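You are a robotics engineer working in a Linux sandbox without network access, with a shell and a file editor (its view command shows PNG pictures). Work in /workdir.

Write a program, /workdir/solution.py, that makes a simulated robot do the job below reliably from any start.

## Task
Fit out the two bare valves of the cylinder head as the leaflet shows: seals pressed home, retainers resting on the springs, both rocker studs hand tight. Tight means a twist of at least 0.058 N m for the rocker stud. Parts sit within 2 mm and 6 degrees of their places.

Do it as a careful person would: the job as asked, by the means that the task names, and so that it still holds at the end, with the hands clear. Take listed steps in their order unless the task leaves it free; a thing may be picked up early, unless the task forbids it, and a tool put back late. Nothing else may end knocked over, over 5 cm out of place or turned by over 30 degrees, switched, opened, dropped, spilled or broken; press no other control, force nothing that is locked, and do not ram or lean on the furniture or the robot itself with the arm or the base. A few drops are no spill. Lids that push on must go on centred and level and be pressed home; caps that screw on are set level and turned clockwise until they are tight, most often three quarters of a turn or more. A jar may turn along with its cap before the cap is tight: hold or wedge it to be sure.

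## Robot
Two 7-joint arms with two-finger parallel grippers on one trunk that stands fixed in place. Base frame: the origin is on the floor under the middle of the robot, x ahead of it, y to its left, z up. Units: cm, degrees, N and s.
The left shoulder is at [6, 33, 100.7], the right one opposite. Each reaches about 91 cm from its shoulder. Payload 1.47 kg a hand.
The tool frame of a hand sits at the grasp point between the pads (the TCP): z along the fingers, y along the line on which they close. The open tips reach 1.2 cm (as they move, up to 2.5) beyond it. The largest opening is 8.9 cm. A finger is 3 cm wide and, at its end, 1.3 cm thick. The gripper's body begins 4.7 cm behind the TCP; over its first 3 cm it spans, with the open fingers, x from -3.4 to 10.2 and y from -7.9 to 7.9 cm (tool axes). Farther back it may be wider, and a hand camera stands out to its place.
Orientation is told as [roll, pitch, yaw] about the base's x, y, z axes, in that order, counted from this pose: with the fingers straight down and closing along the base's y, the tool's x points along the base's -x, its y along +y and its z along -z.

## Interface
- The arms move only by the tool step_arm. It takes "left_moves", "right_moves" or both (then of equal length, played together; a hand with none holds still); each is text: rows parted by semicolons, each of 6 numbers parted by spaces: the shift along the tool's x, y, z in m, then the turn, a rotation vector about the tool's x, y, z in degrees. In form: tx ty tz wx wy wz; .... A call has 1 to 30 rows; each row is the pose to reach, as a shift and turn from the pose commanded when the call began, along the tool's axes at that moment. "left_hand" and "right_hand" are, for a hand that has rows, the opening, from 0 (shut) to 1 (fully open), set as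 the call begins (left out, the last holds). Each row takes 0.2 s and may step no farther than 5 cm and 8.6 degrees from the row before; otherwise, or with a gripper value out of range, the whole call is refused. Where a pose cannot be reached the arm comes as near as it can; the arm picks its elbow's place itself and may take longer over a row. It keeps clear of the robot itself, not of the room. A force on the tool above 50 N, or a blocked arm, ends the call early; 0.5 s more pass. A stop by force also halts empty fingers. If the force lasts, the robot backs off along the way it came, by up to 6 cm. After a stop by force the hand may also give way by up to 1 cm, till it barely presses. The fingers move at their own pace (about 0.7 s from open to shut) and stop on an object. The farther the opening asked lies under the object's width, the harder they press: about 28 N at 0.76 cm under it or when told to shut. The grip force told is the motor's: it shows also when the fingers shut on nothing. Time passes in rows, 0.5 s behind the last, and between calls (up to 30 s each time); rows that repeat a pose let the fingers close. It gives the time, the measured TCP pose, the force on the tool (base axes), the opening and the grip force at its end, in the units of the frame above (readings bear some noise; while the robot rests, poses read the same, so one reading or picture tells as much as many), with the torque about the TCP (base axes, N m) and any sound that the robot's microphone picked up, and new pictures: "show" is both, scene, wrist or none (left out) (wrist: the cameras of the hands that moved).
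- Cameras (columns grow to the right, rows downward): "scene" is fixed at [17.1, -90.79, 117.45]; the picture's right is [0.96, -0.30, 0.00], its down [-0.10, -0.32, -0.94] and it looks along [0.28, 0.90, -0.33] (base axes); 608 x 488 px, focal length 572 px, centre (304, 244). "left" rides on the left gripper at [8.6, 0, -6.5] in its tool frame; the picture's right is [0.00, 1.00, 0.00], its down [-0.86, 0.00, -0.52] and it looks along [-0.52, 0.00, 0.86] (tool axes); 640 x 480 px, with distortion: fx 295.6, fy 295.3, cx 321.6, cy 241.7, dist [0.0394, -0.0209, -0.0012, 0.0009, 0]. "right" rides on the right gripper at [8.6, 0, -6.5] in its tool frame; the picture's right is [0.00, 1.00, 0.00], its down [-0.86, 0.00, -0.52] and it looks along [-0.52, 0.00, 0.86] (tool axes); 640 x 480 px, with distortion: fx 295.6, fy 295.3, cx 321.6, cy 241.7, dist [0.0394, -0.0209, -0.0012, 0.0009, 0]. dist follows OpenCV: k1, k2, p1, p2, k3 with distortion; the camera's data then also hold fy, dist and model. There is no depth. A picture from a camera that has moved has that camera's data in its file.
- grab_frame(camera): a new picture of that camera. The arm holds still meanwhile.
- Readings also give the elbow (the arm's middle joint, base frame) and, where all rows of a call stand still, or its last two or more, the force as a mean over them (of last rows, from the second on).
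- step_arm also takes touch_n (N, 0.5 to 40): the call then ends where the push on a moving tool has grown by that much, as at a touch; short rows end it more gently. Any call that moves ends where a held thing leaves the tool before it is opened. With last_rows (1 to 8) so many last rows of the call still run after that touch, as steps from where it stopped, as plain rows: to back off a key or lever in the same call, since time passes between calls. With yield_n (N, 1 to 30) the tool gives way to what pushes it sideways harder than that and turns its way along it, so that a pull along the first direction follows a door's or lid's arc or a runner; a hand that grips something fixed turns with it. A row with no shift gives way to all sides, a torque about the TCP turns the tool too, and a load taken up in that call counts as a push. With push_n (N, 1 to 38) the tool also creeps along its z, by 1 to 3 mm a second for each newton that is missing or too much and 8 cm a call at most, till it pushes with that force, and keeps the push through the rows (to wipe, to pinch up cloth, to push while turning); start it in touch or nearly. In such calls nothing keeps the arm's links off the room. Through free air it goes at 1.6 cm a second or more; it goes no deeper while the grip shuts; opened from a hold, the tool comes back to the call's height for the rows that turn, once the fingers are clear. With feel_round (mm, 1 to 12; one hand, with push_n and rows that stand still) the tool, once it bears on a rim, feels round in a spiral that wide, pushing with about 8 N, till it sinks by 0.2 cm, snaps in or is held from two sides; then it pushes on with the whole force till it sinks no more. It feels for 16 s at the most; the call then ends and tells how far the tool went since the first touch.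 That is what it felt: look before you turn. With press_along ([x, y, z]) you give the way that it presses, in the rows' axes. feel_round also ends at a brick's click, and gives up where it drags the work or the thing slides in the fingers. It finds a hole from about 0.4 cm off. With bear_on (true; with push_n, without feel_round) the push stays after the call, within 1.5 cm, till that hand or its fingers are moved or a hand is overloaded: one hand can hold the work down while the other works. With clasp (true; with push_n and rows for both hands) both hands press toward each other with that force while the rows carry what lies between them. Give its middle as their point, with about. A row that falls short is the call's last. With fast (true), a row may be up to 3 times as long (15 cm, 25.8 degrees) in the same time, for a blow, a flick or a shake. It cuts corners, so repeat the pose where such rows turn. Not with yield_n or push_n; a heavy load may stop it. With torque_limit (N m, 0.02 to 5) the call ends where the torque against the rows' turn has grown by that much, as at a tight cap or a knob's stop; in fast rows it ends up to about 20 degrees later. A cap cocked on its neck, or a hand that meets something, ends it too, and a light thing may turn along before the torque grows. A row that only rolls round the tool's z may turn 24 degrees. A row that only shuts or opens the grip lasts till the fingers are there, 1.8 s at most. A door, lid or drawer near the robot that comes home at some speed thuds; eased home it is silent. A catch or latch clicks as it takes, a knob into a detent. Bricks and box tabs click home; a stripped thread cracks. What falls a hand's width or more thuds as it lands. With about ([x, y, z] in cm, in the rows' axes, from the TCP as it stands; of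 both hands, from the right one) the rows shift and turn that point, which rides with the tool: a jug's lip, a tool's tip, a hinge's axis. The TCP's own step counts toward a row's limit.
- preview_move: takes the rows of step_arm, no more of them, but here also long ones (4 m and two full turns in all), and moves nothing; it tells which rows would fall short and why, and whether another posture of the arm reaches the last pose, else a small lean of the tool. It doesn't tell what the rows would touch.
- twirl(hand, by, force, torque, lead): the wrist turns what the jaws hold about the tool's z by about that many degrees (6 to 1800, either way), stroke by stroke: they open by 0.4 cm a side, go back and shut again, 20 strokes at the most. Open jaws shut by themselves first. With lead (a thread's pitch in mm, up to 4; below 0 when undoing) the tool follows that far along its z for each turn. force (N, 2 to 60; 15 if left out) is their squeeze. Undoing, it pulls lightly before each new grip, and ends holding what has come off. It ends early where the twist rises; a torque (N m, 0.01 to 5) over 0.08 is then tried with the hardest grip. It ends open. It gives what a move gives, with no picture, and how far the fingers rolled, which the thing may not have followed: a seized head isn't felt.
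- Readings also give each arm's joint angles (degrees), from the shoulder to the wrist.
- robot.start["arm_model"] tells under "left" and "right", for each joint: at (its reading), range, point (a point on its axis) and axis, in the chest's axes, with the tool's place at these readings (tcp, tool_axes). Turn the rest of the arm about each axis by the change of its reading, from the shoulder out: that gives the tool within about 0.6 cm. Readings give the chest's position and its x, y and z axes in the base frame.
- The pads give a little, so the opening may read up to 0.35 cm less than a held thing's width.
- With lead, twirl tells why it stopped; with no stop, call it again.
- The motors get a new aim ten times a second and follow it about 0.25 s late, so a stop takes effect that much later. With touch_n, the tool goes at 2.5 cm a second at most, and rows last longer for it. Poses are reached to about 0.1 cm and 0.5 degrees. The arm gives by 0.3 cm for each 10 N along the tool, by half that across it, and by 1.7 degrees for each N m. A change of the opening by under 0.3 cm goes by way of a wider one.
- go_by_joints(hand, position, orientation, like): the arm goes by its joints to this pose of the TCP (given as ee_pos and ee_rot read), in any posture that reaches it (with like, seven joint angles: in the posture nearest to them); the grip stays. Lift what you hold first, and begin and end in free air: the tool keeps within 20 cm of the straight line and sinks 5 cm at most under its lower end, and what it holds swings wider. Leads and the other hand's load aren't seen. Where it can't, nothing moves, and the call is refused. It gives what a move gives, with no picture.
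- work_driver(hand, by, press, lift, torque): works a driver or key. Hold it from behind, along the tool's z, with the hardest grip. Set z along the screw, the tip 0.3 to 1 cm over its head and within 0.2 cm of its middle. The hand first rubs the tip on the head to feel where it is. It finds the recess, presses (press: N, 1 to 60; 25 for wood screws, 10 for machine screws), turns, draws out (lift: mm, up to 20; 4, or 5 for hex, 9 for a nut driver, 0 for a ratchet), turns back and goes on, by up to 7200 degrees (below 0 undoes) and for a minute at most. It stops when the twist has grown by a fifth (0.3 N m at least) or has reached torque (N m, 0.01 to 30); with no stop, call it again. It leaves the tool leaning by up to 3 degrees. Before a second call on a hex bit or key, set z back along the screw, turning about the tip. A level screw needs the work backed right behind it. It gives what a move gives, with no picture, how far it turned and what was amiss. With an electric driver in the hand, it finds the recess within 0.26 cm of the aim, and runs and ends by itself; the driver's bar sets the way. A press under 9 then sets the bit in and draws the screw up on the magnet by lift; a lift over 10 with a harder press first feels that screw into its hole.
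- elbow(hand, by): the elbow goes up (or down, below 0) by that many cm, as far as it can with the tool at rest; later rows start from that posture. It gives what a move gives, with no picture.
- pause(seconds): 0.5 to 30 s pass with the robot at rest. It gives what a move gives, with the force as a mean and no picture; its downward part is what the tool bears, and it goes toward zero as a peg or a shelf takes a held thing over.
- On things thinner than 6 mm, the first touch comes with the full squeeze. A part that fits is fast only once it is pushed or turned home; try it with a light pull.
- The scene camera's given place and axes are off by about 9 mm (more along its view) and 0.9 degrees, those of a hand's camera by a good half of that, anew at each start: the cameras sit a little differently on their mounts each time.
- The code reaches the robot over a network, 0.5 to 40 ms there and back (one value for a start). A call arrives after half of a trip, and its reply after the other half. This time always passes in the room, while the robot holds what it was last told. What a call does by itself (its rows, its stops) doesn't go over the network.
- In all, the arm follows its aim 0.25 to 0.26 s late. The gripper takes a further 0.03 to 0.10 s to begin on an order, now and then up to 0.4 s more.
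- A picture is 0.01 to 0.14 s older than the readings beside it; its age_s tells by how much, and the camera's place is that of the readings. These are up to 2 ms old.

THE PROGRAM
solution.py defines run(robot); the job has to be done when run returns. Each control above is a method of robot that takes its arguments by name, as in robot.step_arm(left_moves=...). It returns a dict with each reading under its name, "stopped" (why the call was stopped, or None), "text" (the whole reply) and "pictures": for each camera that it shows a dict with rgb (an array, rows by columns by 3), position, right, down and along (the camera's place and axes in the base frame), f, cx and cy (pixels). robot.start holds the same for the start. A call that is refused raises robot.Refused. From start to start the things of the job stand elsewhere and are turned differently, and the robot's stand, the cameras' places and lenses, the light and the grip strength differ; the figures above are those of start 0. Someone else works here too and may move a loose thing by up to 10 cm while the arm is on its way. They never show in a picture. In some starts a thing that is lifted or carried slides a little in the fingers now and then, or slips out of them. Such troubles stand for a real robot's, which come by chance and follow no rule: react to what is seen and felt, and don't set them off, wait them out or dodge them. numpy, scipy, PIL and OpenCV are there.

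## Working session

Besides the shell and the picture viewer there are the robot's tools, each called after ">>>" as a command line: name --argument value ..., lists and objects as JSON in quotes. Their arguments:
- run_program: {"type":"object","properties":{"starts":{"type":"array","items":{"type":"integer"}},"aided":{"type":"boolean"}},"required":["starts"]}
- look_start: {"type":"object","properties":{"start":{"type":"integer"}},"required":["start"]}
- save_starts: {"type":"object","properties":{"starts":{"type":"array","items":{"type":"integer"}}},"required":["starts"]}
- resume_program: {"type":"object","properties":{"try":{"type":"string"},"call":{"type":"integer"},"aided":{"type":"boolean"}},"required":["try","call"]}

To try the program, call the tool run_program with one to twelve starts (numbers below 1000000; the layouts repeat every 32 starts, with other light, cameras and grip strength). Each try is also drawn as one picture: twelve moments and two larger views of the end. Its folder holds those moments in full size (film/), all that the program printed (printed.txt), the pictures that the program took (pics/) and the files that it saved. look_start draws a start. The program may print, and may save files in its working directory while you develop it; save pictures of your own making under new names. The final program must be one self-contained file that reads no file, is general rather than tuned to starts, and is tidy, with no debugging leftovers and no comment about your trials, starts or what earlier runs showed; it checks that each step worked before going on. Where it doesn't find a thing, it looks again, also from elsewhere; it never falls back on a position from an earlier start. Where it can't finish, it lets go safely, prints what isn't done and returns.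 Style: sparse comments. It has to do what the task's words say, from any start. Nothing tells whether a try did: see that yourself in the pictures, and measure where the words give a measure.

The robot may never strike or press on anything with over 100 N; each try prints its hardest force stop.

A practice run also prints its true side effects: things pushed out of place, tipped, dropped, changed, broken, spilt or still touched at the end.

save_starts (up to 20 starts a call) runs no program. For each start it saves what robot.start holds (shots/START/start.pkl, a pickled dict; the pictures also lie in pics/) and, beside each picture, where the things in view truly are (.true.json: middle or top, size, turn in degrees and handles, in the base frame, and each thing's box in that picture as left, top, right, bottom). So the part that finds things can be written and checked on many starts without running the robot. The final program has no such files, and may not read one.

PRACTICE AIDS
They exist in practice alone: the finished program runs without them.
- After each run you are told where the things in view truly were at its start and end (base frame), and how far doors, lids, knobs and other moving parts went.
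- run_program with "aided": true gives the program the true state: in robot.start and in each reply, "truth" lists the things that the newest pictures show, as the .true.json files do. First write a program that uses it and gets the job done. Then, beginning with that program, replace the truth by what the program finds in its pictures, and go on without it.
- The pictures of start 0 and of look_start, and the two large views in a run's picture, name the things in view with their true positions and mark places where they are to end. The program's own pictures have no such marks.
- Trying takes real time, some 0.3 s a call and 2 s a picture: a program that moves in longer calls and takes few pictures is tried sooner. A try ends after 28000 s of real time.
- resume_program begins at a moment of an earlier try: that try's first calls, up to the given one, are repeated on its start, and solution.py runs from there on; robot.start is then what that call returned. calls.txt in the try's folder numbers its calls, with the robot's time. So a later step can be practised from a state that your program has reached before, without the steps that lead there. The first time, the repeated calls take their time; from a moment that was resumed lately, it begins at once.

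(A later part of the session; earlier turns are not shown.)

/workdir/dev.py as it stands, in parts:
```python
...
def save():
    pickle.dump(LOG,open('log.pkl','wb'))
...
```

>>> run_program --starts '[404,405,406,407,408,409,410,411,412,413]'

```text
start 404: the program ran to its end; ended at 794 s after 418 calls; force stops 0; side effects: none; picture: runs/044_start404/film.png
truly, at the start (base frame, cm): brass spring seat middle [48.3, 2.0, 75.3], turned 106.0 degrees; black valve spring middle [41.0, 20.4, 75.5], turned -169.0 degrees; silver spring retainer middle [48.5, -13.9, 75.8], turned 90.0 degrees; brass spring seat middle [48.5, 7.6, 76.0], turned 90.0 degrees; black valve spring middle [43.2, -19.2, 75.5], turned -144.0 degrees; silver spring retainer middle [48.8, -20.9, 75.1], turned 83.0 degrees; red spring shim middle [48.5, 17.0, 75.7], turned 90.0 degrees; black guide plate middle [49.3, -32.2, 76.4], turned -90.0 degrees; blue stem seal middle [43.4, -25.7, 73.7], turned 43.0 degrees; rocker stud middle [52.9, -3.4, 75.9], turned 171.0 degrees; blue stem seal middle [41.5, -5.8, 73.7], turned 3.0 degrees; rocker stud middle [54.2, 1.3, 75.9], turned -56.0 degrees; white mailer right inner wall middle [52.5, 46.6, 73.1], turned to -0.0 degrees (shut 90.0, open 0.0); white mailer right wall top middle [52.5, 50.0, 73.1], turned to -0.0 degrees (shut 90.0, open 0.0)
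truly, at the end (base frame, cm): brass spring seat middle [65.5, -5.7, 84.6], turned 108.0 degrees; black valve spring middle [65.5, -1.0, 87.1], turned 93.0 degrees; silver spring retainer middle [65.5, -1.0, 89.5], turned -82.0 degrees; brass spring seat middle [65.4, -1.0, 84.7], turned 120.0 degrees; black valve spring middle [65.4, -5.7, 86.9], turned -64.0 degrees; silver spring retainer middle [65.4, -5.7, 89.4], turned 43.0 degrees; red spring shim middle [65.5, -1.0, 84.3], turned 126.0 degrees; black guide plate middle [71.2, -3.4, 87.0], turned -90.0 degrees; blue stem seal middle [65.5, -5.8, 86.0], turned 75.0 degrees; rocker stud middle [70.1, -5.8, 88.2], turned -119.0 degrees; blue stem seal middle [65.5, -1.0, 86.0], turned -97.0 degrees; rocker stud middle [70.1, -1.0, 88.2], turned 25.0 degrees; white mailer front wall middle [44.2, 65.0, 73.1], turned to 0.0 degrees (shut 90.0, open 0.0); white mailer left front ear middle [44.3, 75.3, 73.1], turned to -0.0 degrees (shut 90.0, open 0.0); white mailer right front ear middle [44.3, 54.8, 73.1], turned to -0.0 degrees (shut 90.0, open 0.0); white mailer middle [52.5, 65.0, 73.1], turned -90.0 degrees
truly, parts that move: white mailer right inner wall turns from 90 (shut) to 0 (open) degrees: -0 at the start, -0 to -0 on the way, -0 at the end; white mailer right wall top turns from 90 (shut) to 0 (open) degrees: -0 at the start, -0 to -0 on the way, -0 at the end; white mailer front wall turns from 90 (shut) to 0 (open) degrees: 0 at the start, 0 to 0 on the way, 0 at the end; white mailer left front ear turns from 90 (shut) to 0 (open) degrees: -0 at the start, -0 to -0 on the way, -0 at the end; white mailer right front ear turns from 90 (shut) to 0 (open) degrees: -0 at the start, -0 to -0 on the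 way, -0 at the end; white mailer right outer wall turns from 90 (shut) to 0 (open) degrees: -0 at the start, -0 to -0 on the way, -0 at the end
done: fit the shim
done: fit the guide plate
done: fit the left seat
done: fit the right seat
done: fit the left stud
done: fit the right stud
done: screw in the left stud
done: screw in the right stud
the left stud holds a twist of 0.21 N m
done: tighten the left stud
the right stud holds a twist of 0.23 N m
done: tighten the right stud
done: fit the left seal
done: fit the right seal
done: fit the left spring
done: fit the right spring
done: fit the left retainer
done: fit the right retainer

start 405: the program ran to its end; ended at 1050 s after 497 calls; force stops 0; side effects: none; picture: runs/044_start405/film.png
truly, at the start (base frame, cm): brass spring seat middle [43.5, 7.2, 76.0], turned 90.0 degrees; black valve spring middle [34.3, -22.0, 75.5], turned -126.0 degrees; silver spring retainer middle [43.1, -16.7, 75.1], turned 94.0 degrees; brass spring seat middle [43.5, 2.6, 76.0], turned 90.0 degrees; black valve spring middle [49.5, -16.1, 75.5], turned -48.0 degrees; silver spring retainer middle [43.5, -23.5, 75.8], turned 90.0 degrees; red spring shim middle [43.5, 12.0, 75.7], turned 90.0 degrees; black guide plate middle [44.3, -37.2, 76.4], turned -90.0 degrees; blue stem seal middle [52.0, 16.9, 73.7], turned 14.0 degrees; rocker stud middle [48.7, -4.6, 75.9], turned 102.0 degrees; blue stem seal middle [47.9, 9.7, 73.7], turned -162.0 degrees; rocker stud middle [48.1, -44.6, 75.9], turned 152.0 degrees; white mailer right inner wall middle [47.5, 41.6, 73.1], turned to -0.0 degrees (shut 90.0, open 0.0); green stem seal box middle [62.5, 37.5, 73.9], turned -95.0 degrees; white mailer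 right wall top middle [47.5, 45.0, 73.1], turned to -0.0 degrees (shut 90.0, open 0.0)
truly, at the end (base frame, cm): black valve spring middle [60.5, -6.0, 87.1], turned -126.0 degrees; silver spring retainer middle [60.5, -6.0, 89.5], turned 95.0 degrees; brass spring seat middle [60.5, -6.0, 84.7], turned 118.0 degrees; black valve spring middle [60.5, -10.7, 86.9], turned 12.0 degrees; silver spring retainer middle [60.4, -10.7, 89.4], turned -150.0 degrees; black guide plate middle [66.2, -8.4, 87.0], turned -90.0 degrees; blue stem seal middle [60.5, -10.8, 86.0], turned -27.0 degrees; rocker stud middle [65.1, -6.0, 88.2], turned 124.0 degrees; blue stem seal middle [60.5, -6.0, 86.0], turned -27.0 degrees; rocker stud middle [65.1, -10.8, 88.2], turned -133.0 degrees; black cover nut middle [55.8, -82.3, 82.7], turned -90.0 degrees; gold pump cover middle [57.5, -77.9, 81.4], turned -90.0 degrees; blue gear housing middle [57.5, -77.9, 79.2], turned -90.0 degrees; yellow nut driver middle [64.5, -62.0, 80.4], turned -90.0 degrees; scrap tray middle [47.5, -97.0, 74.4], turned -90.0 degrees
truly, parts that move: white mailer right inner wall turns from 90 (shut) to 0 (open) degrees: -0 at the start, -0 to -0 on the way, -0 at the end; white mailer right wall top turns from 90 (shut) to 0 (open) degrees: -0 at the start, -0 to -0 on the way, -0 at the end; white mailer front wall turns from 90 (shut) to 0 (open) degrees: 0 at the start, 0 to 0 on the way, 0 at the end; white mailer right front ear turns from 90 (shut) to 0 (open) degrees: -0 at the start, -0 to -0 on the way, -0 at the end; white mailer back wall turns from 90 (shut) to 0 (open) degrees: -0 at the start, -0 to -0 on the way, -0 at the end; white mailer left outer wall turns from 90 (shut) to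 0 (open) degrees: -0 at the start, -0 to -0 on the way, -0 at the end; white mailer left wall top turns from 90 (shut) to 0 (open) degrees: -0 at the start, -0 to -0 on the way, -0 at the end; white mailer left inner wall turns from 90 (shut) to 0 (open) degrees: -0 at the start, -0 to -0 on the way, -0 at the end
done: fit the shim
done: fit the guide plate
done: fit the left seat
done: fit the right seat
the stud slipped from the fingers
the stud slipped from the fingers
done: fit the left stud
the right arm fell short
done: fit the right stud
done: screw in the left stud
done: screw in the right stud
the left stud holds a twist of 0.18 N m
done: tighten the left stud
the right stud holds a twist of 0.15 N m
done: tighten the right stud
done: fit the left seal
done: fit the right seal
done: fit the left spring
done: fit the right spring
done: fit the left retainer
done: fit the right retainer

start 406: the program ran to its end; ended at 796 s after 389 calls; force stops 0; side effects: none; picture: runs/044_start406/film.png
truly, at the start (base frame, cm): brass spring seat middle [33.5, 22.2, 76.0], turned 90.0 degrees; black valve spring middle [28.8, 3.7, 75.5], turned -3.0 degrees; silver spring retainer middle [33.5, -3.9, 75.8], turned 90.0 degrees; brass spring seat middle [33.5, 17.6, 76.0], turned 90.0 degrees; black valve spring middle [24.2, 2.0, 75.5], turned -174.0 degrees; silver spring retainer middle [33.1, -10.9, 75.1], turned 87.0 degrees; red spring shim middle [33.5, 27.0, 75.7], turned 90.0 degrees; black guide plate middle [34.3, -22.2, 76.4], turned -90.0 degrees; blue stem seal middle [38.6, 11.2, 73.7], turned 168.0 degrees; rocker stud middle [28.2, 13.3, 75.9], turned 169.0 degrees; blue stem seal middle [37.8, 34.3, 73.7], turned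 -112.0 degrees; rocker stud middle [30.9, -30.5, 75.9], turned -120.0 degrees; valve gear leaflet middle [79.1, 0.4, 98.3], turned -89.0 degrees; white mailer right inner wall middle [37.5, 56.6, 73.1], turned to -0.0 degrees (shut 90.0, open 0.0); green stem seal box middle [52.5, 52.5, 73.9], turned -95.0 degrees; white mailer right wall top middle [37.5, 60.0, 73.1], turned to -0.0 degrees (shut 90.0, open 0.0)
truly, at the end (base frame, cm): brass spring seat middle [50.5, 4.2, 84.6], turned 8.0 degrees; black valve spring middle [50.5, 4.1, 86.9], turned 68.0 degrees; silver spring retainer middle [50.6, 8.8, 89.5], turned 130.0 degrees; brass spring seat middle [50.5, 8.9, 84.7], turned 103.0 degrees; black valve spring middle [50.6, 8.9, 87.1], turned -93.0 degrees; silver spring retainer middle [50.5, 4.1, 89.4], turned 107.0 degrees; black guide plate middle [56.2, 6.6, 87.0], turned -90.0 degrees; blue stem seal middle [50.5, 9.0, 86.0], turned 117.0 degrees; rocker stud middle [55.1, 9.0, 88.2], turned -129.0 degrees; blue stem seal middle [50.5, 4.2, 86.0], turned -72.0 degrees; rocker stud middle [55.1, 4.2, 88.2], turned 27.0 degrees; black cover nut middle [45.7, -67.3, 82.7], turned -90.0 degrees; black cover nut middle [49.2, -67.3, 82.7], turned -90.0 degrees; black cover nut middle [47.5, -58.4, 82.7], turned -90.0 degrees; gold pump cover middle [47.5, -63.0, 81.4], turned -90.0 degrees; blue gear housing middle [47.5, -63.0, 79.2], turned -90.0 degrees
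truly, parts that move: white mailer right inner wall turns from 90 (shut) to 0 (open) degrees: -0 at the start, -0 to -0 on the way, -0 at the end; white mailer right wall top turns from 90 (shut) to 0 (open) degrees: -0 at the start, -0 to -0 on the way, -0 at the end; white mailer right outer wall turns from 90 (shut) to 0 (open) degrees: -0 at the start, -0 to -0 on the way, -0 at the end; white mailer right back ear turns from 90 (shut) to 0 (open) degrees: 0 at the start, 0 to 0 on the way, 0 at the end
done: fit the shim
done: fit the guide plate
done: fit the left seat
done: fit the right seat
done: fit the left stud
done: fit the right stud
done: screw in the left stud
done: screw in the right stud
the left stud holds a twist of 0.25 N m
done: tighten the left stud
the right stud holds a twist of 0.14 N m
done: tighten the right stud
done: fit the left seal
done: fit the right seal
done: fit the left spring
done: fit the right spring
done: fit the left retainer
done: fit the right retainer

start 407: the program ran to its end; ended at 863 s after 437 calls; force stops 0; side effects: none; picture: runs/044_start407/film.png
truly, at the start (base frame, cm): brass spring seat middle [48.5, 27.2, 76.0], turned 90.0 degrees; black valve spring middle [39.3, 8.1, 75.5], turned 69.0 degrees; silver spring retainer middle [48.5, 1.1, 75.8], turned 90.0 degrees; brass spring seat middle [48.5, 22.6, 76.0], turned 90.0 degrees; black valve spring middle [42.6, -10.2, 75.5], turned -156.0 degrees; silver spring retainer middle [48.5, -3.5, 75.8], turned 90.0 degrees; red spring shim middle [48.5, 32.0, 75.7], turned 90.0 degrees; black guide plate middle [49.2, -16.8, 76.4], turned -80.0 degrees; blue stem seal middle [52.3, 7.8, 73.9], turned -89.0 degrees; rocker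 stud middle [41.5, 13.2, 73.8], turned 79.0 degrees; blue stem seal middle [38.6, 21.7, 73.7], turned 136.0 degrees; rocker stud middle [41.3, -20.6, 75.9], turned 12.0 degrees
truly, at the end (base frame, cm): brass spring seat middle [65.5, 9.2, 84.6], turned 61.0 degrees; black valve spring middle [65.5, 9.1, 86.9], turned -172.0 degrees; silver spring retainer middle [65.4, 9.1, 89.4], turned 83.0 degrees; brass spring seat middle [65.5, 13.9, 84.7], turned 62.0 degrees; black valve spring middle [65.5, 13.8, 87.1], turned -86.0 degrees; silver spring retainer middle [65.4, 13.8, 89.5], turned 119.0 degrees; black guide plate middle [71.2, 11.6, 87.0], turned -90.0 degrees; blue stem seal middle [65.5, 9.2, 86.0], turned 65.0 degrees; rocker stud middle [70.1, 9.2, 88.2], turned -51.0 degrees; blue stem seal middle [65.5, 14.0, 86.0], turned 27.0 degrees; rocker stud middle [70.1, 14.0, 88.2], turned -165.0 degrees; black cover nut middle [60.7, -62.3, 82.7], turned -90.0 degrees; white mailer right front ear middle [44.3, 69.7, 73.1], turned to -0.0 degrees (shut 90.0, open 0.0); white mailer front wall middle [44.2, 80.0, 73.1], turned to 0.0 degrees (shut 90.0, open 0.0); black cover nut middle [64.2, -62.3, 82.7], turned -90.0 degrees; white mailer right outer wall middle [52.5, 68.5, 73.1], turned to -0.0 degrees (shut 90.0, open 0.0)
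truly, parts that move: white mailer right front ear turns from 90 (shut) to 0 (open) degrees: -0 at the start, -0 to -0 on the way, -0 at the end; white mailer front wall turns from 90 (shut) to 0 (open) degrees: 0 at the start, 0 to 0 on the way, 0 at the end; white mailer right outer wall turns from 90 (shut) to 0 (open) degrees: -0 at the start, -0 to -0 on the way, -0 at the end; white mailer right wall top turns from 90 (shut) to 0 (open) degrees: -0 at the start, -0 to -0 on the way, -0 at the end; white mailer right inner wall turns from 90 (shut) to 0 (open) degrees: -0 at the start, -0 to -0 on the way, -0 at the end
done: fit the shim
done: fit the guide plate
done: fit the left seat
done: fit the right seat
done: fit the left stud
done: fit the right stud
done: screw in the left stud
done: screw in the right stud
the left stud holds a twist of 0.15 N m
done: tighten the left stud
the right stud holds a twist of 0.19 N m
done: tighten the right stud
done: fit the left seal
done: fit the right seal
done: fit the left spring
done: fit the right spring
done: fit the left retainer
done: fit the right retainer

start 408: the program ran to its end; ended at 1045 s after 462 calls; force stops 0; side effects: none; picture: runs/044_start408/film.png
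truly, at the start (base frame, cm): brass spring seat middle [43.5, 27.2, 76.0], turned 90.0 degrees; black valve spring middle [38.1, 16.2, 75.5], turned -119.0 degrees; silver spring retainer middle [43.5, 1.1, 75.8], turned 90.0 degrees; brass spring seat middle [43.5, 22.6, 76.0], turned 90.0 degrees; black valve spring middle [38.1, -10.3, 75.5], turned -51.0 degrees; silver spring retainer middle [43.9, -9.1, 75.1], turned 83.0 degrees; red spring shim middle [43.5, 32.0, 75.7], turned 90.0 degrees; black guide plate middle [44.4, -17.8, 76.4], turned -92.0 degrees; blue stem seal middle [38.4, 9.6, 73.7], turned -136.0 degrees; rocker stud middle [40.7, -24.1, 75.9], turned -101.0 degrees; blue stem seal middle [51.4, -2.6, 73.7], turned -118.0 degrees; rocker stud middle [47.3, 15.3, 75.9], turned -50.0 degrees; white mailer right inner wall middle [47.5, 61.6, 73.1], turned to -0.0 degrees (shut 90.0, open 0.0)
truly, at the end (base frame, cm): brass spring seat middle [60.5, 9.2, 84.6], turned 60.0 degrees; black valve spring middle [60.5, 9.2, 86.9], turned -7.0 degrees; silver spring retainer middle [60.6, 13.9, 89.5], turned 119.0 degrees; brass spring seat middle [60.5, 13.9, 84.7], turned 60.0 degrees; black valve spring middle [60.6, 14.0, 87.1], turned 30.0 degrees; silver spring retainer middle [60.5, 9.1, 89.4], turned 54.0 degrees; black guide plate middle [66.2, 11.6, 87.0], turned -90.0 degrees; blue stem seal middle [60.5, 9.2, 86.0], turned 137.0 degrees; rocker stud middle [65.1, 14.0, 88.2], turned 16.0 degrees; blue stem seal middle [60.5, 14.0, 86.0], turned -37.0 degrees; rocker stud middle [65.1, 9.2, 88.2], turned 41.0 degrees; white mailer right front ear middle [39.3, 69.7, 73.1], turned to -0.0 degrees (shut 90.0, open 0.0); white mailer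 right outer wall middle [47.5, 68.5, 73.1], turned to -0.0 degrees (shut 90.0, open 0.0); white mailer right wall top middle [47.5, 65.0, 73.1], turned to -0.0 degrees (shut 90.0, open 0.0); scrap tray middle [47.5, -77.0, 74.4], turned -90.0 degrees; white mailer right inner wall middle [47.5, 61.6, 73.1], turned to -0.0 degrees (shut 90.0, open 0.0)
truly, parts that move: white mailer right inner wall turns from 90 (shut) to 0 (open) degrees: -0 at the start, -0 to -0 on the way, -0 at the end; white mailer right wall top turns from 90 (shut) to 0 (open) degrees: -0 at the start, -0 to -0 on the way, -0 at the end; white mailer right front ear turns from 90 (shut) to 0 (open) degrees: -0 at the start, -0 to -0 on the way, -0 at the end; white mailer right outer wall turns from 90 (shut) to 0 (open) degrees: -0 at the start, -0 to -0 on the way, -0 at the end
done: fit the shim
done: fit the guide plate
done: fit the left seat
done: fit the right seat
the stud slipped from the fingers
done: fit the left stud
done: fit the right stud
done: screw in the left stud
done: screw in the right stud
the left stud holds a twist of 0.26 N m
done: tighten the left stud
the right stud holds a twist of 0.19 N m
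done: tighten the right stud
done: fit the left seal
done: fit the right seal
done: fit the left spring
done: fit the right spring
done: fit the left retainer
done: fit the right retainer

start 409: the program ran to its end; ended at 993 s after 469 calls; force stops 0; side effects: none; picture: runs/044_start409/film.png
truly, at the start (base frame, cm): brass spring seat middle [53.5, 7.2, 76.0], turned 90.0 degrees; black valve spring middle [48.0, -27.2, 75.5], turned -40.0 degrees; silver spring retainer middle [54.3, -28.4, 75.1], turned 79.0 degrees; brass spring seat middle [54.3, 0.4, 75.5], turned 89.0 degrees; black valve spring middle [59.1, -9.6, 75.5], turned -85.0 degrees; silver spring retainer middle [53.5, -23.5, 75.8], turned 90.0 degrees; red spring shim middle [53.5, 12.0, 75.7], turned 90.0 degrees; black guide plate middle [54.4, -37.0, 76.4], turned -95.0 degrees; blue stem seal middle [46.9, -20.8, 73.7], turned -62.0 degrees; rocker stud middle [58.5, 1.2, 75.9], turned -52.0 degrees; blue stem seal middle [61.4, -24.9, 73.7], turned 35.0 degrees; rocker stud middle [47.0, -8.1, 75.9], turned 42.0 degrees; white mailer right inner wall middle [57.5, 41.6, 73.1], turned to -0.0 degrees (shut 90.0, open 0.0); white mailer right wall top middle [57.5, 45.0, 73.1], turned to -0.0 degrees (shut 90.0, open 0.0); white mailer right front ear middle [49.3, 49.7, 73.1], turned to -0.0 degrees (shut 90.0, open 0.0)
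truly, at the end (base frame, cm): brass spring seat middle [70.5, -10.7, 84.6], turned 66.0 degrees; black valve spring middle [70.6, -6.1, 87.1], turned -65.0 degrees; silver spring retainer middle [70.6, -6.1, 89.5], turned -180.0 degrees; brass spring seat middle [70.5, -6.1, 84.7], turned -139.0 degrees; black valve spring middle [70.5, -10.7, 86.9], turned -24.0 degrees; silver spring retainer middle [70.6, -10.6, 89.4], turned -180.0 degrees; black guide plate middle [76.2, -8.4, 87.0], turned -92.0 degrees; blue stem seal middle [70.5, -6.0, 86.0], turned -101.0 degrees; rocker stud middle [75.1, -10.8, 88.2], turned 28.0 degrees; blue stem seal middle [70.5, -10.8, 86.0], turned 80.0 degrees; rocker stud middle [75.1, -6.0, 88.2], turned 44.0 degrees; white mailer left front ear middle [49.3, 70.3, 73.1], turned to -0.0 degrees (shut 90.0, open 0.0); white mailer front wall middle [49.2, 60.0, 73.1], turned to 0.0 degrees (shut 90.0, open 0.0); white mailer left outer wall middle [57.5, 71.5, 73.1], turned to -0.0 degrees (shut 90.0, open 0.0); white mailer middle [57.5, 60.0, 73.1], turned -90.0 degrees; white mailer right front ear middle [49.3, 49.7, 73.1], turned to -0.0 degrees (shut 90.0, open 0.0)
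truly, parts that move: white mailer right inner wall turns from 90 (shut) to 0 (open) degrees: -0 at the start, -0 to -0 on the way, -0 at the end; white mailer right wall top turns from 90 (shut) to 0 (open) degrees: -0 at the start, -0 to -0 on the way, -0 at the end; white mailer right front ear turns from 90 (shut) to 0 (open) degrees: -0 at the start, -0 to -0 on the way, -0 at the end; white mailer left front ear turns from 90 (shut) to 0 (open) degrees: -0 at the start, -0 to -0 on the way, -0 at the end; white mailer front wall turns from 90 (shut) to 0 (open) degrees: 0 at the start, 0 to 0 on the way, 0 at the end; white mailer left outer wall turns from 90 (shut) to 0 (open) degrees: -0 at the start, -0 to -0 on the way, -0 at the end; white mailer right outer wall turns from 90 (shut) to 0 (open) degrees: -0 at the start, -0 to -0 on the way, -0 at the end
done: fit the shim
done: fit the guide plate
done: fit the left seat
done: fit the right seat
done: fit the left stud
done: fit the right stud
done: screw in the left stud
the fingers met something at the right stud
done: screw in the right stud
the left stud holds a twist of 0.18 N m
done: tighten the left stud
the right stud holds a twist of 0.22 N m
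done: tighten the right stud
done: fit the left seal
done: fit the right seal
done: fit the left spring
done: fit the right spring
done: fit the left retainer
done: fit the right retainer

start 410: the program ran to its end; ended at 1146 s after 502 calls; force stops 0; side effects: none; picture: runs/044_start410/film.png
truly, at the start (base frame, cm): brass spring seat middle [43.5, 7.2, 76.0], turned 90.0 degrees; black valve spring middle [36.9, -1.2, 75.5], turned 101.0 degrees; silver spring retainer middle [43.6, -17.2, 75.4], turned 87.0 degrees; brass spring seat middle [43.6, 0.0, 75.7], turned 87.0 degrees; black valve spring middle [50.1, 14.4, 75.5], turned 3.0 degrees; silver spring retainer middle [43.5, -23.5, 75.8], turned 90.0 degrees; red spring shim middle [43.5, 12.0, 75.7], turned 90.0 degrees; black guide plate middle [44.3, -37.2, 76.4], turned -90.0 degrees; blue stem seal middle [38.8, -10.7, 73.7], turned -82.0 degrees; rocker stud middle [35.3, -28.5, 75.9], turned 157.0 degrees; blue stem seal middle [52.6, -11.9, 73.9], turned -69.0 degrees; rocker stud middle [48.2, -13.5, 75.9], turned 92.0 degrees
truly, at the end (base frame, cm): brass spring seat middle [60.5, -6.1, 84.7], turned 120.0 degrees; black valve spring middle [60.5, -6.1, 87.1], turned 13.0 degrees; silver spring retainer middle [60.5, -6.1, 89.5], turned 95.0 degrees; brass spring seat middle [60.5, -10.8, 84.6], turned 83.0 degrees; black valve spring middle [60.5, -10.8, 86.9], turned -49.0 degrees; silver spring retainer middle [60.5, -10.8, 89.4], turned 118.0 degrees; red spring shim middle [60.5, -6.0, 84.3], turned 109.0 degrees; black guide plate middle [66.2, -8.4, 87.0], turned -90.0 degrees; blue stem seal middle [60.5, -6.0, 86.0], turned -119.0 degrees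; rocker stud middle [65.1, -10.8, 88.2], turned -141.0 degrees; blue stem seal middle [60.5, -10.8, 86.0], turned -95.0 degrees; rocker stud middle [65.1, -6.0, 88.2], turned 124.0 degrees; black cover nut middle [55.7, -82.3, 82.7], turned -90.0 degrees; gold pump cover middle [57.5, -78.0, 81.4], turned -90.0 degrees; blue gear housing middle [57.5, -78.0, 79.2], turned -90.0 degrees; yellow nut driver middle [64.5, -62.0, 80.4], turned -90.0 degrees
truly, parts that move: white mailer front wall turns from 90 (shut) to 0 (open) degrees: 0 at the start, 0 to 0 on the way, 0 at the end; white mailer right front ear turns from 90 (shut) to 0 (open) degrees: -0 at the start, -0 to -0 on the way, -0 at the end; white mailer left back ear turns from 90 (shut) to 0 (open) degrees: 0 at the start, 0 to 0 on the way, 0 at the end; white mailer right inner wall turns from 90 (shut) to 0 (open) degrees: -0 at the start, -0 to -0 on the way, -0 at the end; white mailer right wall top turns from 90 (shut) to 0 (open) degrees: -0 at the start, -0 to -0 on the way, -0 at the end; white mailer left outer wall turns from 90 (shut) to 0 (open) degrees: -0 at the start, -0 to -0 on the way, -0 at the end; white mailer left wall top turns from 90 (shut) to 0 (open) degrees: -0 at the start, -0 to -0 on the way, -0 at the end; white mailer left inner wall turns from 90 (shut) to 0 (open) degrees: -0 at the start, -0 to -0 on the way, -0 at the end
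done: fit the shim
done: fit the guide plate
the fingers missed the seat
done: fit the left seat
done: fit the right seat
done: fit the left stud
done: fit the right stud
done: screw in the left stud
done: screw in the right stud
the left stud holds a twist of 0.18 N m
done: tighten the left stud
the right stud holds a twist of 0.16 N m
done: tighten the right stud
done: fit the left seal
done: fit the right seal
done: fit the left spring
done: fit the right spring
done: fit the left retainer
done: fit the right retainer

start 411: the program ran to its end; ended at 832 s after 423 calls; force stops 0; side effects: none; picture: runs/044_start411/film.png
truly, at the start (base frame, cm): brass spring seat middle [53.5, 22.2, 76.0], turned 90.0 degrees; black valve spring middle [46.4, -12.9, 75.5], turned 56.0 degrees; silver spring retainer middle [53.5, -3.9, 75.8], turned 90.0 degrees; brass spring seat middle [53.5, 17.6, 76.0], turned 90.0 degrees; black valve spring middle [47.8, 24.7, 75.5], turned 144.0 degrees; silver spring retainer middle [53.5, -10.4, 75.4], turned 99.0 degrees; red spring shim middle [53.5, 27.0, 75.7], turned 90.0 degrees; black guide plate middle [54.5, -21.9, 76.4], turned -95.0 degrees; blue stem seal middle [48.2, -7.2, 73.7], turned -163.0 degrees; rocker stud middle [58.7, -8.5, 75.9], turned -70.0 degrees; blue stem seal middle [44.2, 12.4, 73.7], turned -167.0 degrees; rocker stud middle [65.4, -28.6, 75.9], turned -159.0 degrees
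truly, at the end (base frame, cm): brass spring seat middle [70.5, 4.2, 84.6], turned 39.0 degrees; black valve spring middle [70.6, 9.0, 87.1], turned 36.0 degrees; silver spring retainer middle [70.5, 9.0, 89.5], turned 30.0 degrees; brass spring seat middle [70.6, 9.0, 84.7], turned 127.0 degrees; black valve spring middle [70.4, 4.2, 86.9], turned 44.0 degrees; silver spring retainer middle [70.4, 4.2, 89.4], turned 147.0 degrees; red spring shim middle [70.6, 8.9, 84.3], turned -10.0 degrees; black guide plate middle [76.2, 6.6, 87.0], turned -90.0 degrees; rocker stud middle [75.1, 9.0, 88.2], turned -39.0 degrees; blue stem seal middle [70.5, 4.2, 86.0], turned -108.0 degrees; rocker stud middle [75.1, 4.2, 88.2], turned -112.0 degrees; white mailer right front ear middle [49.3, 64.7, 73.1], turned to -0.0 degrees (shut 90.0, open 0.0); white mailer front wall middle [49.2, 75.0, 73.1], turned to 0.0 degrees (shut 90.0, open 0.0); white mailer right outer wall middle [57.5, 63.5, 73.1], turned to -0.0 degrees (shut 90.0, open 0.0); white mailer right wall top middle [57.5, 60.0, 73.1], turned to -0.0 degrees (shut 90.0, open 0.0); white mailer middle [57.5, 75.0, 73.1], turned -90.0 degrees
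truly, parts that move: white mailer right front ear turns from 90 (shut) to 0 (open) degrees: -0 at the start, -0 to -0 on the way, -0 at the end; white mailer front wall turns from 90 (shut) to 0 (open) degrees: 0 at the start, 0 to 0 on the way, 0 at the end; white mailer right outer wall turns from 90 (shut) to 0 (open) degrees: -0 at the start, -0 to -0 on the way, -0 at the end; white mailer right wall top turns from 90 (shut) to 0 (open) degrees: -0 at the start, -0 to -0 on the way, -0 at the end; white mailer right inner wall turns from 90 (shut) to 0 (open) degrees: -0 at the start, -0 to -0 on the way, -0 at the end
done: fit the shim
done: fit the guide plate
done: fit the left seat
done: fit the right seat
done: fit the left stud
done: fit the right stud
done: screw in the left stud
done: screw in the right stud
the left stud holds a twist of 0.15 N m
done: tighten the left stud
the right stud holds a twist of 0.13 N m
done: tighten the right stud
done: fit the left seal
done: fit the right seal
done: fit the left spring
done: fit the right spring
done: fit the left retainer
done: fit the right retainer

start 412: the program ran to its end; ended at 767 s after 368 calls; force stops 0; side effects: none; picture: runs/044_start412/film.png
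truly, at the start (base frame, cm): brass spring seat middle [38.5, 17.2, 76.0], turned 90.0 degrees; black valve spring middle [38.6, -18.5, 77.1], turned 82.0 degrees; silver spring retainer middle [38.8, -7.2, 75.4], turned 93.0 degrees; brass spring seat middle [38.5, 12.6, 76.0], turned 90.0 degrees; black valve spring middle [32.2, 18.0, 75.5], turned 156.0 degrees; silver spring retainer middle [38.5, -13.5, 75.8], turned 90.0 degrees; red spring shim middle [38.5, 22.0, 75.7], turned 90.0 degrees; black guide plate middle [39.7, -27.8, 76.4], turned -89.0 degrees; blue stem seal middle [28.6, 11.1, 73.7], turned 163.0 degrees; rocker stud middle [32.8, -26.1, 75.9], turned -60.0 degrees; blue stem seal middle [29.0, 22.9, 73.7], turned 52.0 degrees; rocker stud middle [29.6, -5.8, 75.9], turned -37.0 degrees; white mailer right inner wall middle [42.5, 51.6, 73.1], turned to -0.0 degrees (shut 90.0, open 0.0); green stem seal box middle [57.5, 47.5, 73.9], turned -95.0 degrees
truly, at the end (base frame, cm): brass spring seat middle [55.6, -0.7, 84.6], turned 61.0 degrees; black valve spring middle [55.5, -0.8, 86.9], turned 163.0 degrees; silver spring retainer middle [55.5, 4.0, 89.5], turned 80.0 degrees; brass spring seat middle [55.5, 4.0, 84.7], turned 72.0 degrees; black valve spring middle [55.6, 4.1, 87.1], turned 66.0 degrees; silver spring retainer middle [55.5, -0.7, 89.4], turned -151.0 degrees; red spring shim middle [55.5, 4.0, 84.3], turned 126.0 degrees; black guide plate middle [61.3, 1.6, 87.0], turned -90.0 degrees; blue stem seal middle [55.5, 4.0, 86.0], turned 123.0 degrees; rocker stud middle [60.1, -0.8, 88.2], turned -73.0 degrees; blue stem seal middle [55.5, -0.8, 86.0], turned -35.0 degrees; rocker stud middle [60.1, 4.0, 88.2],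 turned 84.0 degrees; black cover nut middle [50.8, -72.3, 82.7], turned -90.0 degrees; gold pump cover middle [52.5, -67.9, 81.4], turned -90.0 degrees; blue gear housing middle [52.5, -67.9, 79.2], turned -90.0 degrees; white mailer front wall middle [34.2, 70.0, 73.1], turned to 0.0 degrees (shut 90.0, open 0.0)
truly, parts that move: white mailer right inner wall turns from 90 (shut) to 0 (open) degrees: -0 at the start, -0 to -0 on the way, -0 at the end; white mailer front wall turns from 90 (shut) to 0 (open) degrees: 0 at the start, 0 to 0 on the way, 0 at the end; white mailer right front ear turns from 90 (shut) to 0 (open) degrees: -0 at the start, -0 to -0 on the way, -0 at the end; white mailer right outer wall turns from 90 (shut) to 0 (open) degrees: -0 at the start, -0 to -0 on the way, -0 at the end; white mailer right wall top turns from 90 (shut) to 0 (open) degrees: -0 at the start, -0 to -0 on the way, -0 at the end
done: fit the shim
done: fit the guide plate
done: fit the left seat
done: fit the right seat
done: fit the left stud
done: fit the right stud
done: screw in the left stud
done: screw in the right stud
the left stud holds a twist of 0.13 N m
done: tighten the left stud
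the right stud holds a twist of 0.14 N m
done: tighten the right stud
done: fit the left seal
done: fit the right seal
done: fit the left spring
done: fit the right spring
done: fit the left retainer
done: fit the right retainer

start 413: the program ran to its end; ended at 823 s after 404 calls; force stops 0; side effects: none; picture: runs/044_start413/film.png
truly, at the start (base frame, cm): brass spring seat middle [38.5, 12.2, 76.0], turned 90.0 degrees; black valve spring middle [43.2, 24.1, 75.5], turned -144.0 degrees; silver spring retainer middle [38.6, -2.4, 75.2], turned 89.0 degrees; brass spring seat middle [38.5, 7.6, 76.0], turned 90.0 degrees; black valve spring middle [39.8, -40.3, 75.5], turned -158.0 degrees; silver spring retainer middle [37.9, -23.2, 75.1], turned 99.0 degrees; red spring shim middle [38.5, 17.0, 75.7], turned 90.0 degrees; black guide plate middle [39.3, -32.2, 76.4], turned -90.0 degrees; blue stem seal middle [31.4, 20.5, 73.7], turned -103.0 degrees; rocker stud middle [31.4, -9.9, 75.9], turned 85.0 degrees; blue stem seal middle [39.8, 2.7, 75.3], turned 98.0 degrees; rocker stud middle [45.3, -36.2, 75.9], turned -66.0 degrees; white mailer right inner wall middle [42.5, 46.6, 73.1], turned to -0.0 degrees (shut 90.0, open 0.0); green stem seal box middle [57.5, 42.5, 73.9], turned -95.0 degrees
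truly, at the end (base frame, cm): brass spring seat middle [55.5, -5.7, 84.6], turned 119.0 degrees; black valve spring middle [55.5, -1.1, 87.1], turned -144.0 degrees; silver spring retainer middle [55.6, -5.6, 89.4], turned 100.0 degrees; brass spring seat middle [55.5, -1.1, 84.7], turned 131.0 degrees; black valve spring middle [55.5, -5.6, 86.9], turned -49.0 degrees; silver spring retainer middle [55.6, -1.1, 89.5], turned 59.0 degrees; black guide plate middle [61.1, -3.4, 87.0], turned -90.0 degrees; blue stem seal middle [55.5, -1.0, 86.0], turned -113.0 degrees; rocker stud middle [60.1, -1.0, 88.2], turned 56.0 degrees; blue stem seal middle [55.5, -5.8, 86.0], turned -165.0 degrees; rocker stud middle [60.1, -5.8, 88.2], turned 74.0 degrees; black cover nut middle [50.8, -77.3, 82.7], turned -90.0 degrees; gold pump cover middle [52.5, -72.9, 81.4], turned -90.0 degrees; black cover nut middle [54.3, -77.3, 82.7], turned -90.0 degrees; blue gear housing middle [52.5, -72.9, 79.2], turned -90.0 degrees; white mailer front wall middle [34.2, 65.0, 73.1], turned to 0.0 degrees (shut 90.0, open 0.0)
truly, parts that move: white mailer right inner wall turns from 90 (shut) to 0 (open) degrees: -0 at the start, -0 to -0 on the way, -0 at the end; white mailer front wall turns from 90 (shut) to 0 (open) degrees: 0 at the start, 0 to 0 on the way, 0 at the end; white mailer left outer wall turns from 90 (shut) to 0 (open) degrees: -0 at the start, -0 to -0 on the way, -0 at the end; white mailer right front ear turns from 90 (shut) to 0 (open) degrees: -0 at the start, -0 to -0 on the way, -0 at the end; white mailer back wall turns from 90 (shut) to 0 (open) degrees: -0 at the start, -0 to -0 on the way, -0 at the end; white mailer left wall top turns from 90 (shut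) to 0 (open) degrees: -0 at the start, -0 to -0 on the way, -0 at the end; white mailer left front ear turns from 90 (shut) to 0 (open) degrees: -0 at the start, -0 to -0 on the way, -0 at the end; white mailer right wall top turns from 90 (shut) to 0 (open) degrees: -0 at the start, -0 to -0 on the way, -0 at the end
done: fit the shim
done: fit the guide plate
done: fit the left seat
done: fit the right seat
done: fit the left stud
done: fit the right stud
done: screw in the left stud
done: screw in the right stud
the left stud holds a twist of 0.21 N m
done: tighten the left stud
the right stud holds a twist of 0.15 N m
done: tighten the right stud
the seal slipped from the fingers
done: fit the left seal
done: fit the right seal
done: fit the left spring
done: fit the right spring
done: fit the left retainer
done: fit the right retainer
```

```bash
cd /workdir && cmp solution.py runs/044_start413/solution.py && echo same && sed -n '/^SHIM/,/^RETAINER/p' src/c_shape.py | head -40; grep -n -A3 "^RETAINER" src/c_shape.py; cat o64.txt; python3 - <<'EOF'
from PIL import Image
ims=[Image.open(f'/workdir/runs/044_start{s}/film.png').crop((0,600,640,1000)).crop((70,0,570,400)) for s in range(404,414)]
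import glob
ims=[Image.open(sorted(glob.glob(f'/workdir/runs/044_start{s}/film/*.png'))[-1]).crop((70,0,570,400)) for s in range(404,414)]
M=Image.new('RGB',(2000,1200))
for k,i in enumerate(ims): M.paste(i,(500*(k%4),400*(k//4)))
M.save('/workdir/v/ends044.png')
EOF
```

```text
same
SHIM = Round("shim", "red", 0.95, [(0.72, 1.63, 0, 0.13)], [0.07], drop=0.8)
SEAT = Round("seat", "brass", 0.75, [(0.71, 1.64, 0, 0.14), (0.71, 1.01, 0.14, 0.78)], [0.6, 0.07], drop=0.2)
SEAL = Round("seal", "blue", 0.45, [(0.68, 0.87, 0, 1.1), (0.43, 0.65, 1.1, 1.48)], [0.65], plain=0.3)
SPRING = Round("spring", "black", 0.5, [(1.13, 1.55, 0, 5.08)], [4.3, 3.2])
RETAINER = Round("retainer", "pale", 0.33, [(0.58, 0.92, 0, 0.47), (0.69, 1.51, 0.47, 0.95)], [0.7], drop=0.3)
167:RETAINER = Round("retainer", "pale", 0.33, [(0.58, 0.92, 0, 0.47), (0.69, 1.51, 0.47, 0.95)], [0.7], drop=0.3)
168-STUD = Round("stud", "steel", 0.5, [(0, 0.43, 0, 1.5), (0, 0.92, 1.5, 2.28), (0, 0.43, 2.28, 5.85)], [5.0, 4.0, 2.0])
169-PLATE = Plate()
170-
layout 12 [55.5  1.  84.2]
0 guide plate [-22.    0.  -10.6] l158 guidR b122 e0.1/1.1 c13.0(5.0,3.3,6.1) t36->l52 6s
180 guide plate [-22.    0.  -10.6] l158 guidL b158 e0.8/0.2 c7.2(6.3,0.5,0.1) t0->l158 73s
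270 guide plate [-22.    0.  -10.6] l158 None 173s
45 guide plate [-22.    0.  -10.6] l158 guidL b128 e1.0/2.9 c13.7(9.4,2.5,1.5) t29->l158 135s
135 guide plate [-22.    0.  -10.6] l158 None 65s
90 guide plate [-22.    0.  -10.6] l158 None 70s
0 guide plate [-12.   -8.  -10.6] l158 guidL b143 e0.1/-0.3 c10.6(7.7,1.6,1.0) t14->l158 71s
180 guide plate [-12.   -8.  -10.6] l158 guidL b173 e0.7/1.1 c10.7(7.8,1.6,1.0) t14->l158 47s
layout 16 [70.5 -9.  84.2]
0 guide plate [-22.    0.  -10.6] l158 guidL b122 e0.1/1.1 c9.6(5.0,1.9,4.1) t36->l52 2s
180 guide plate [-22.    0.  -10.6] l158 guidL b158 e0.8/0.2 c7.2(6.3,0.5,0.1) t0->l158 32s
270 guide plate [-22.    0.  -10.6] l158 None 27s
45 guide plate [-22.    0.  -10.6] l158 guidL b128 e1.0/2.9 c11.6(9.4,1.4,0.5) t29->l158 30s
135 guide plate [-22.    0.  -10.6] l158 None 29s
90 guide plate [-22.    0.  -10.6] l158 None 33s
0 guide plate [-12.   -8.  -10.6] l158 guidL b143 e0.1/-0.3 c10.7(7.7,1.8,0.9) t14->l158 52s
180 guide plate [-12.   -8.  -10.6] l158 guidL b165 e0.5/2.4 c22.2(8.4,2.0,0.8) t37->l158 35s
```

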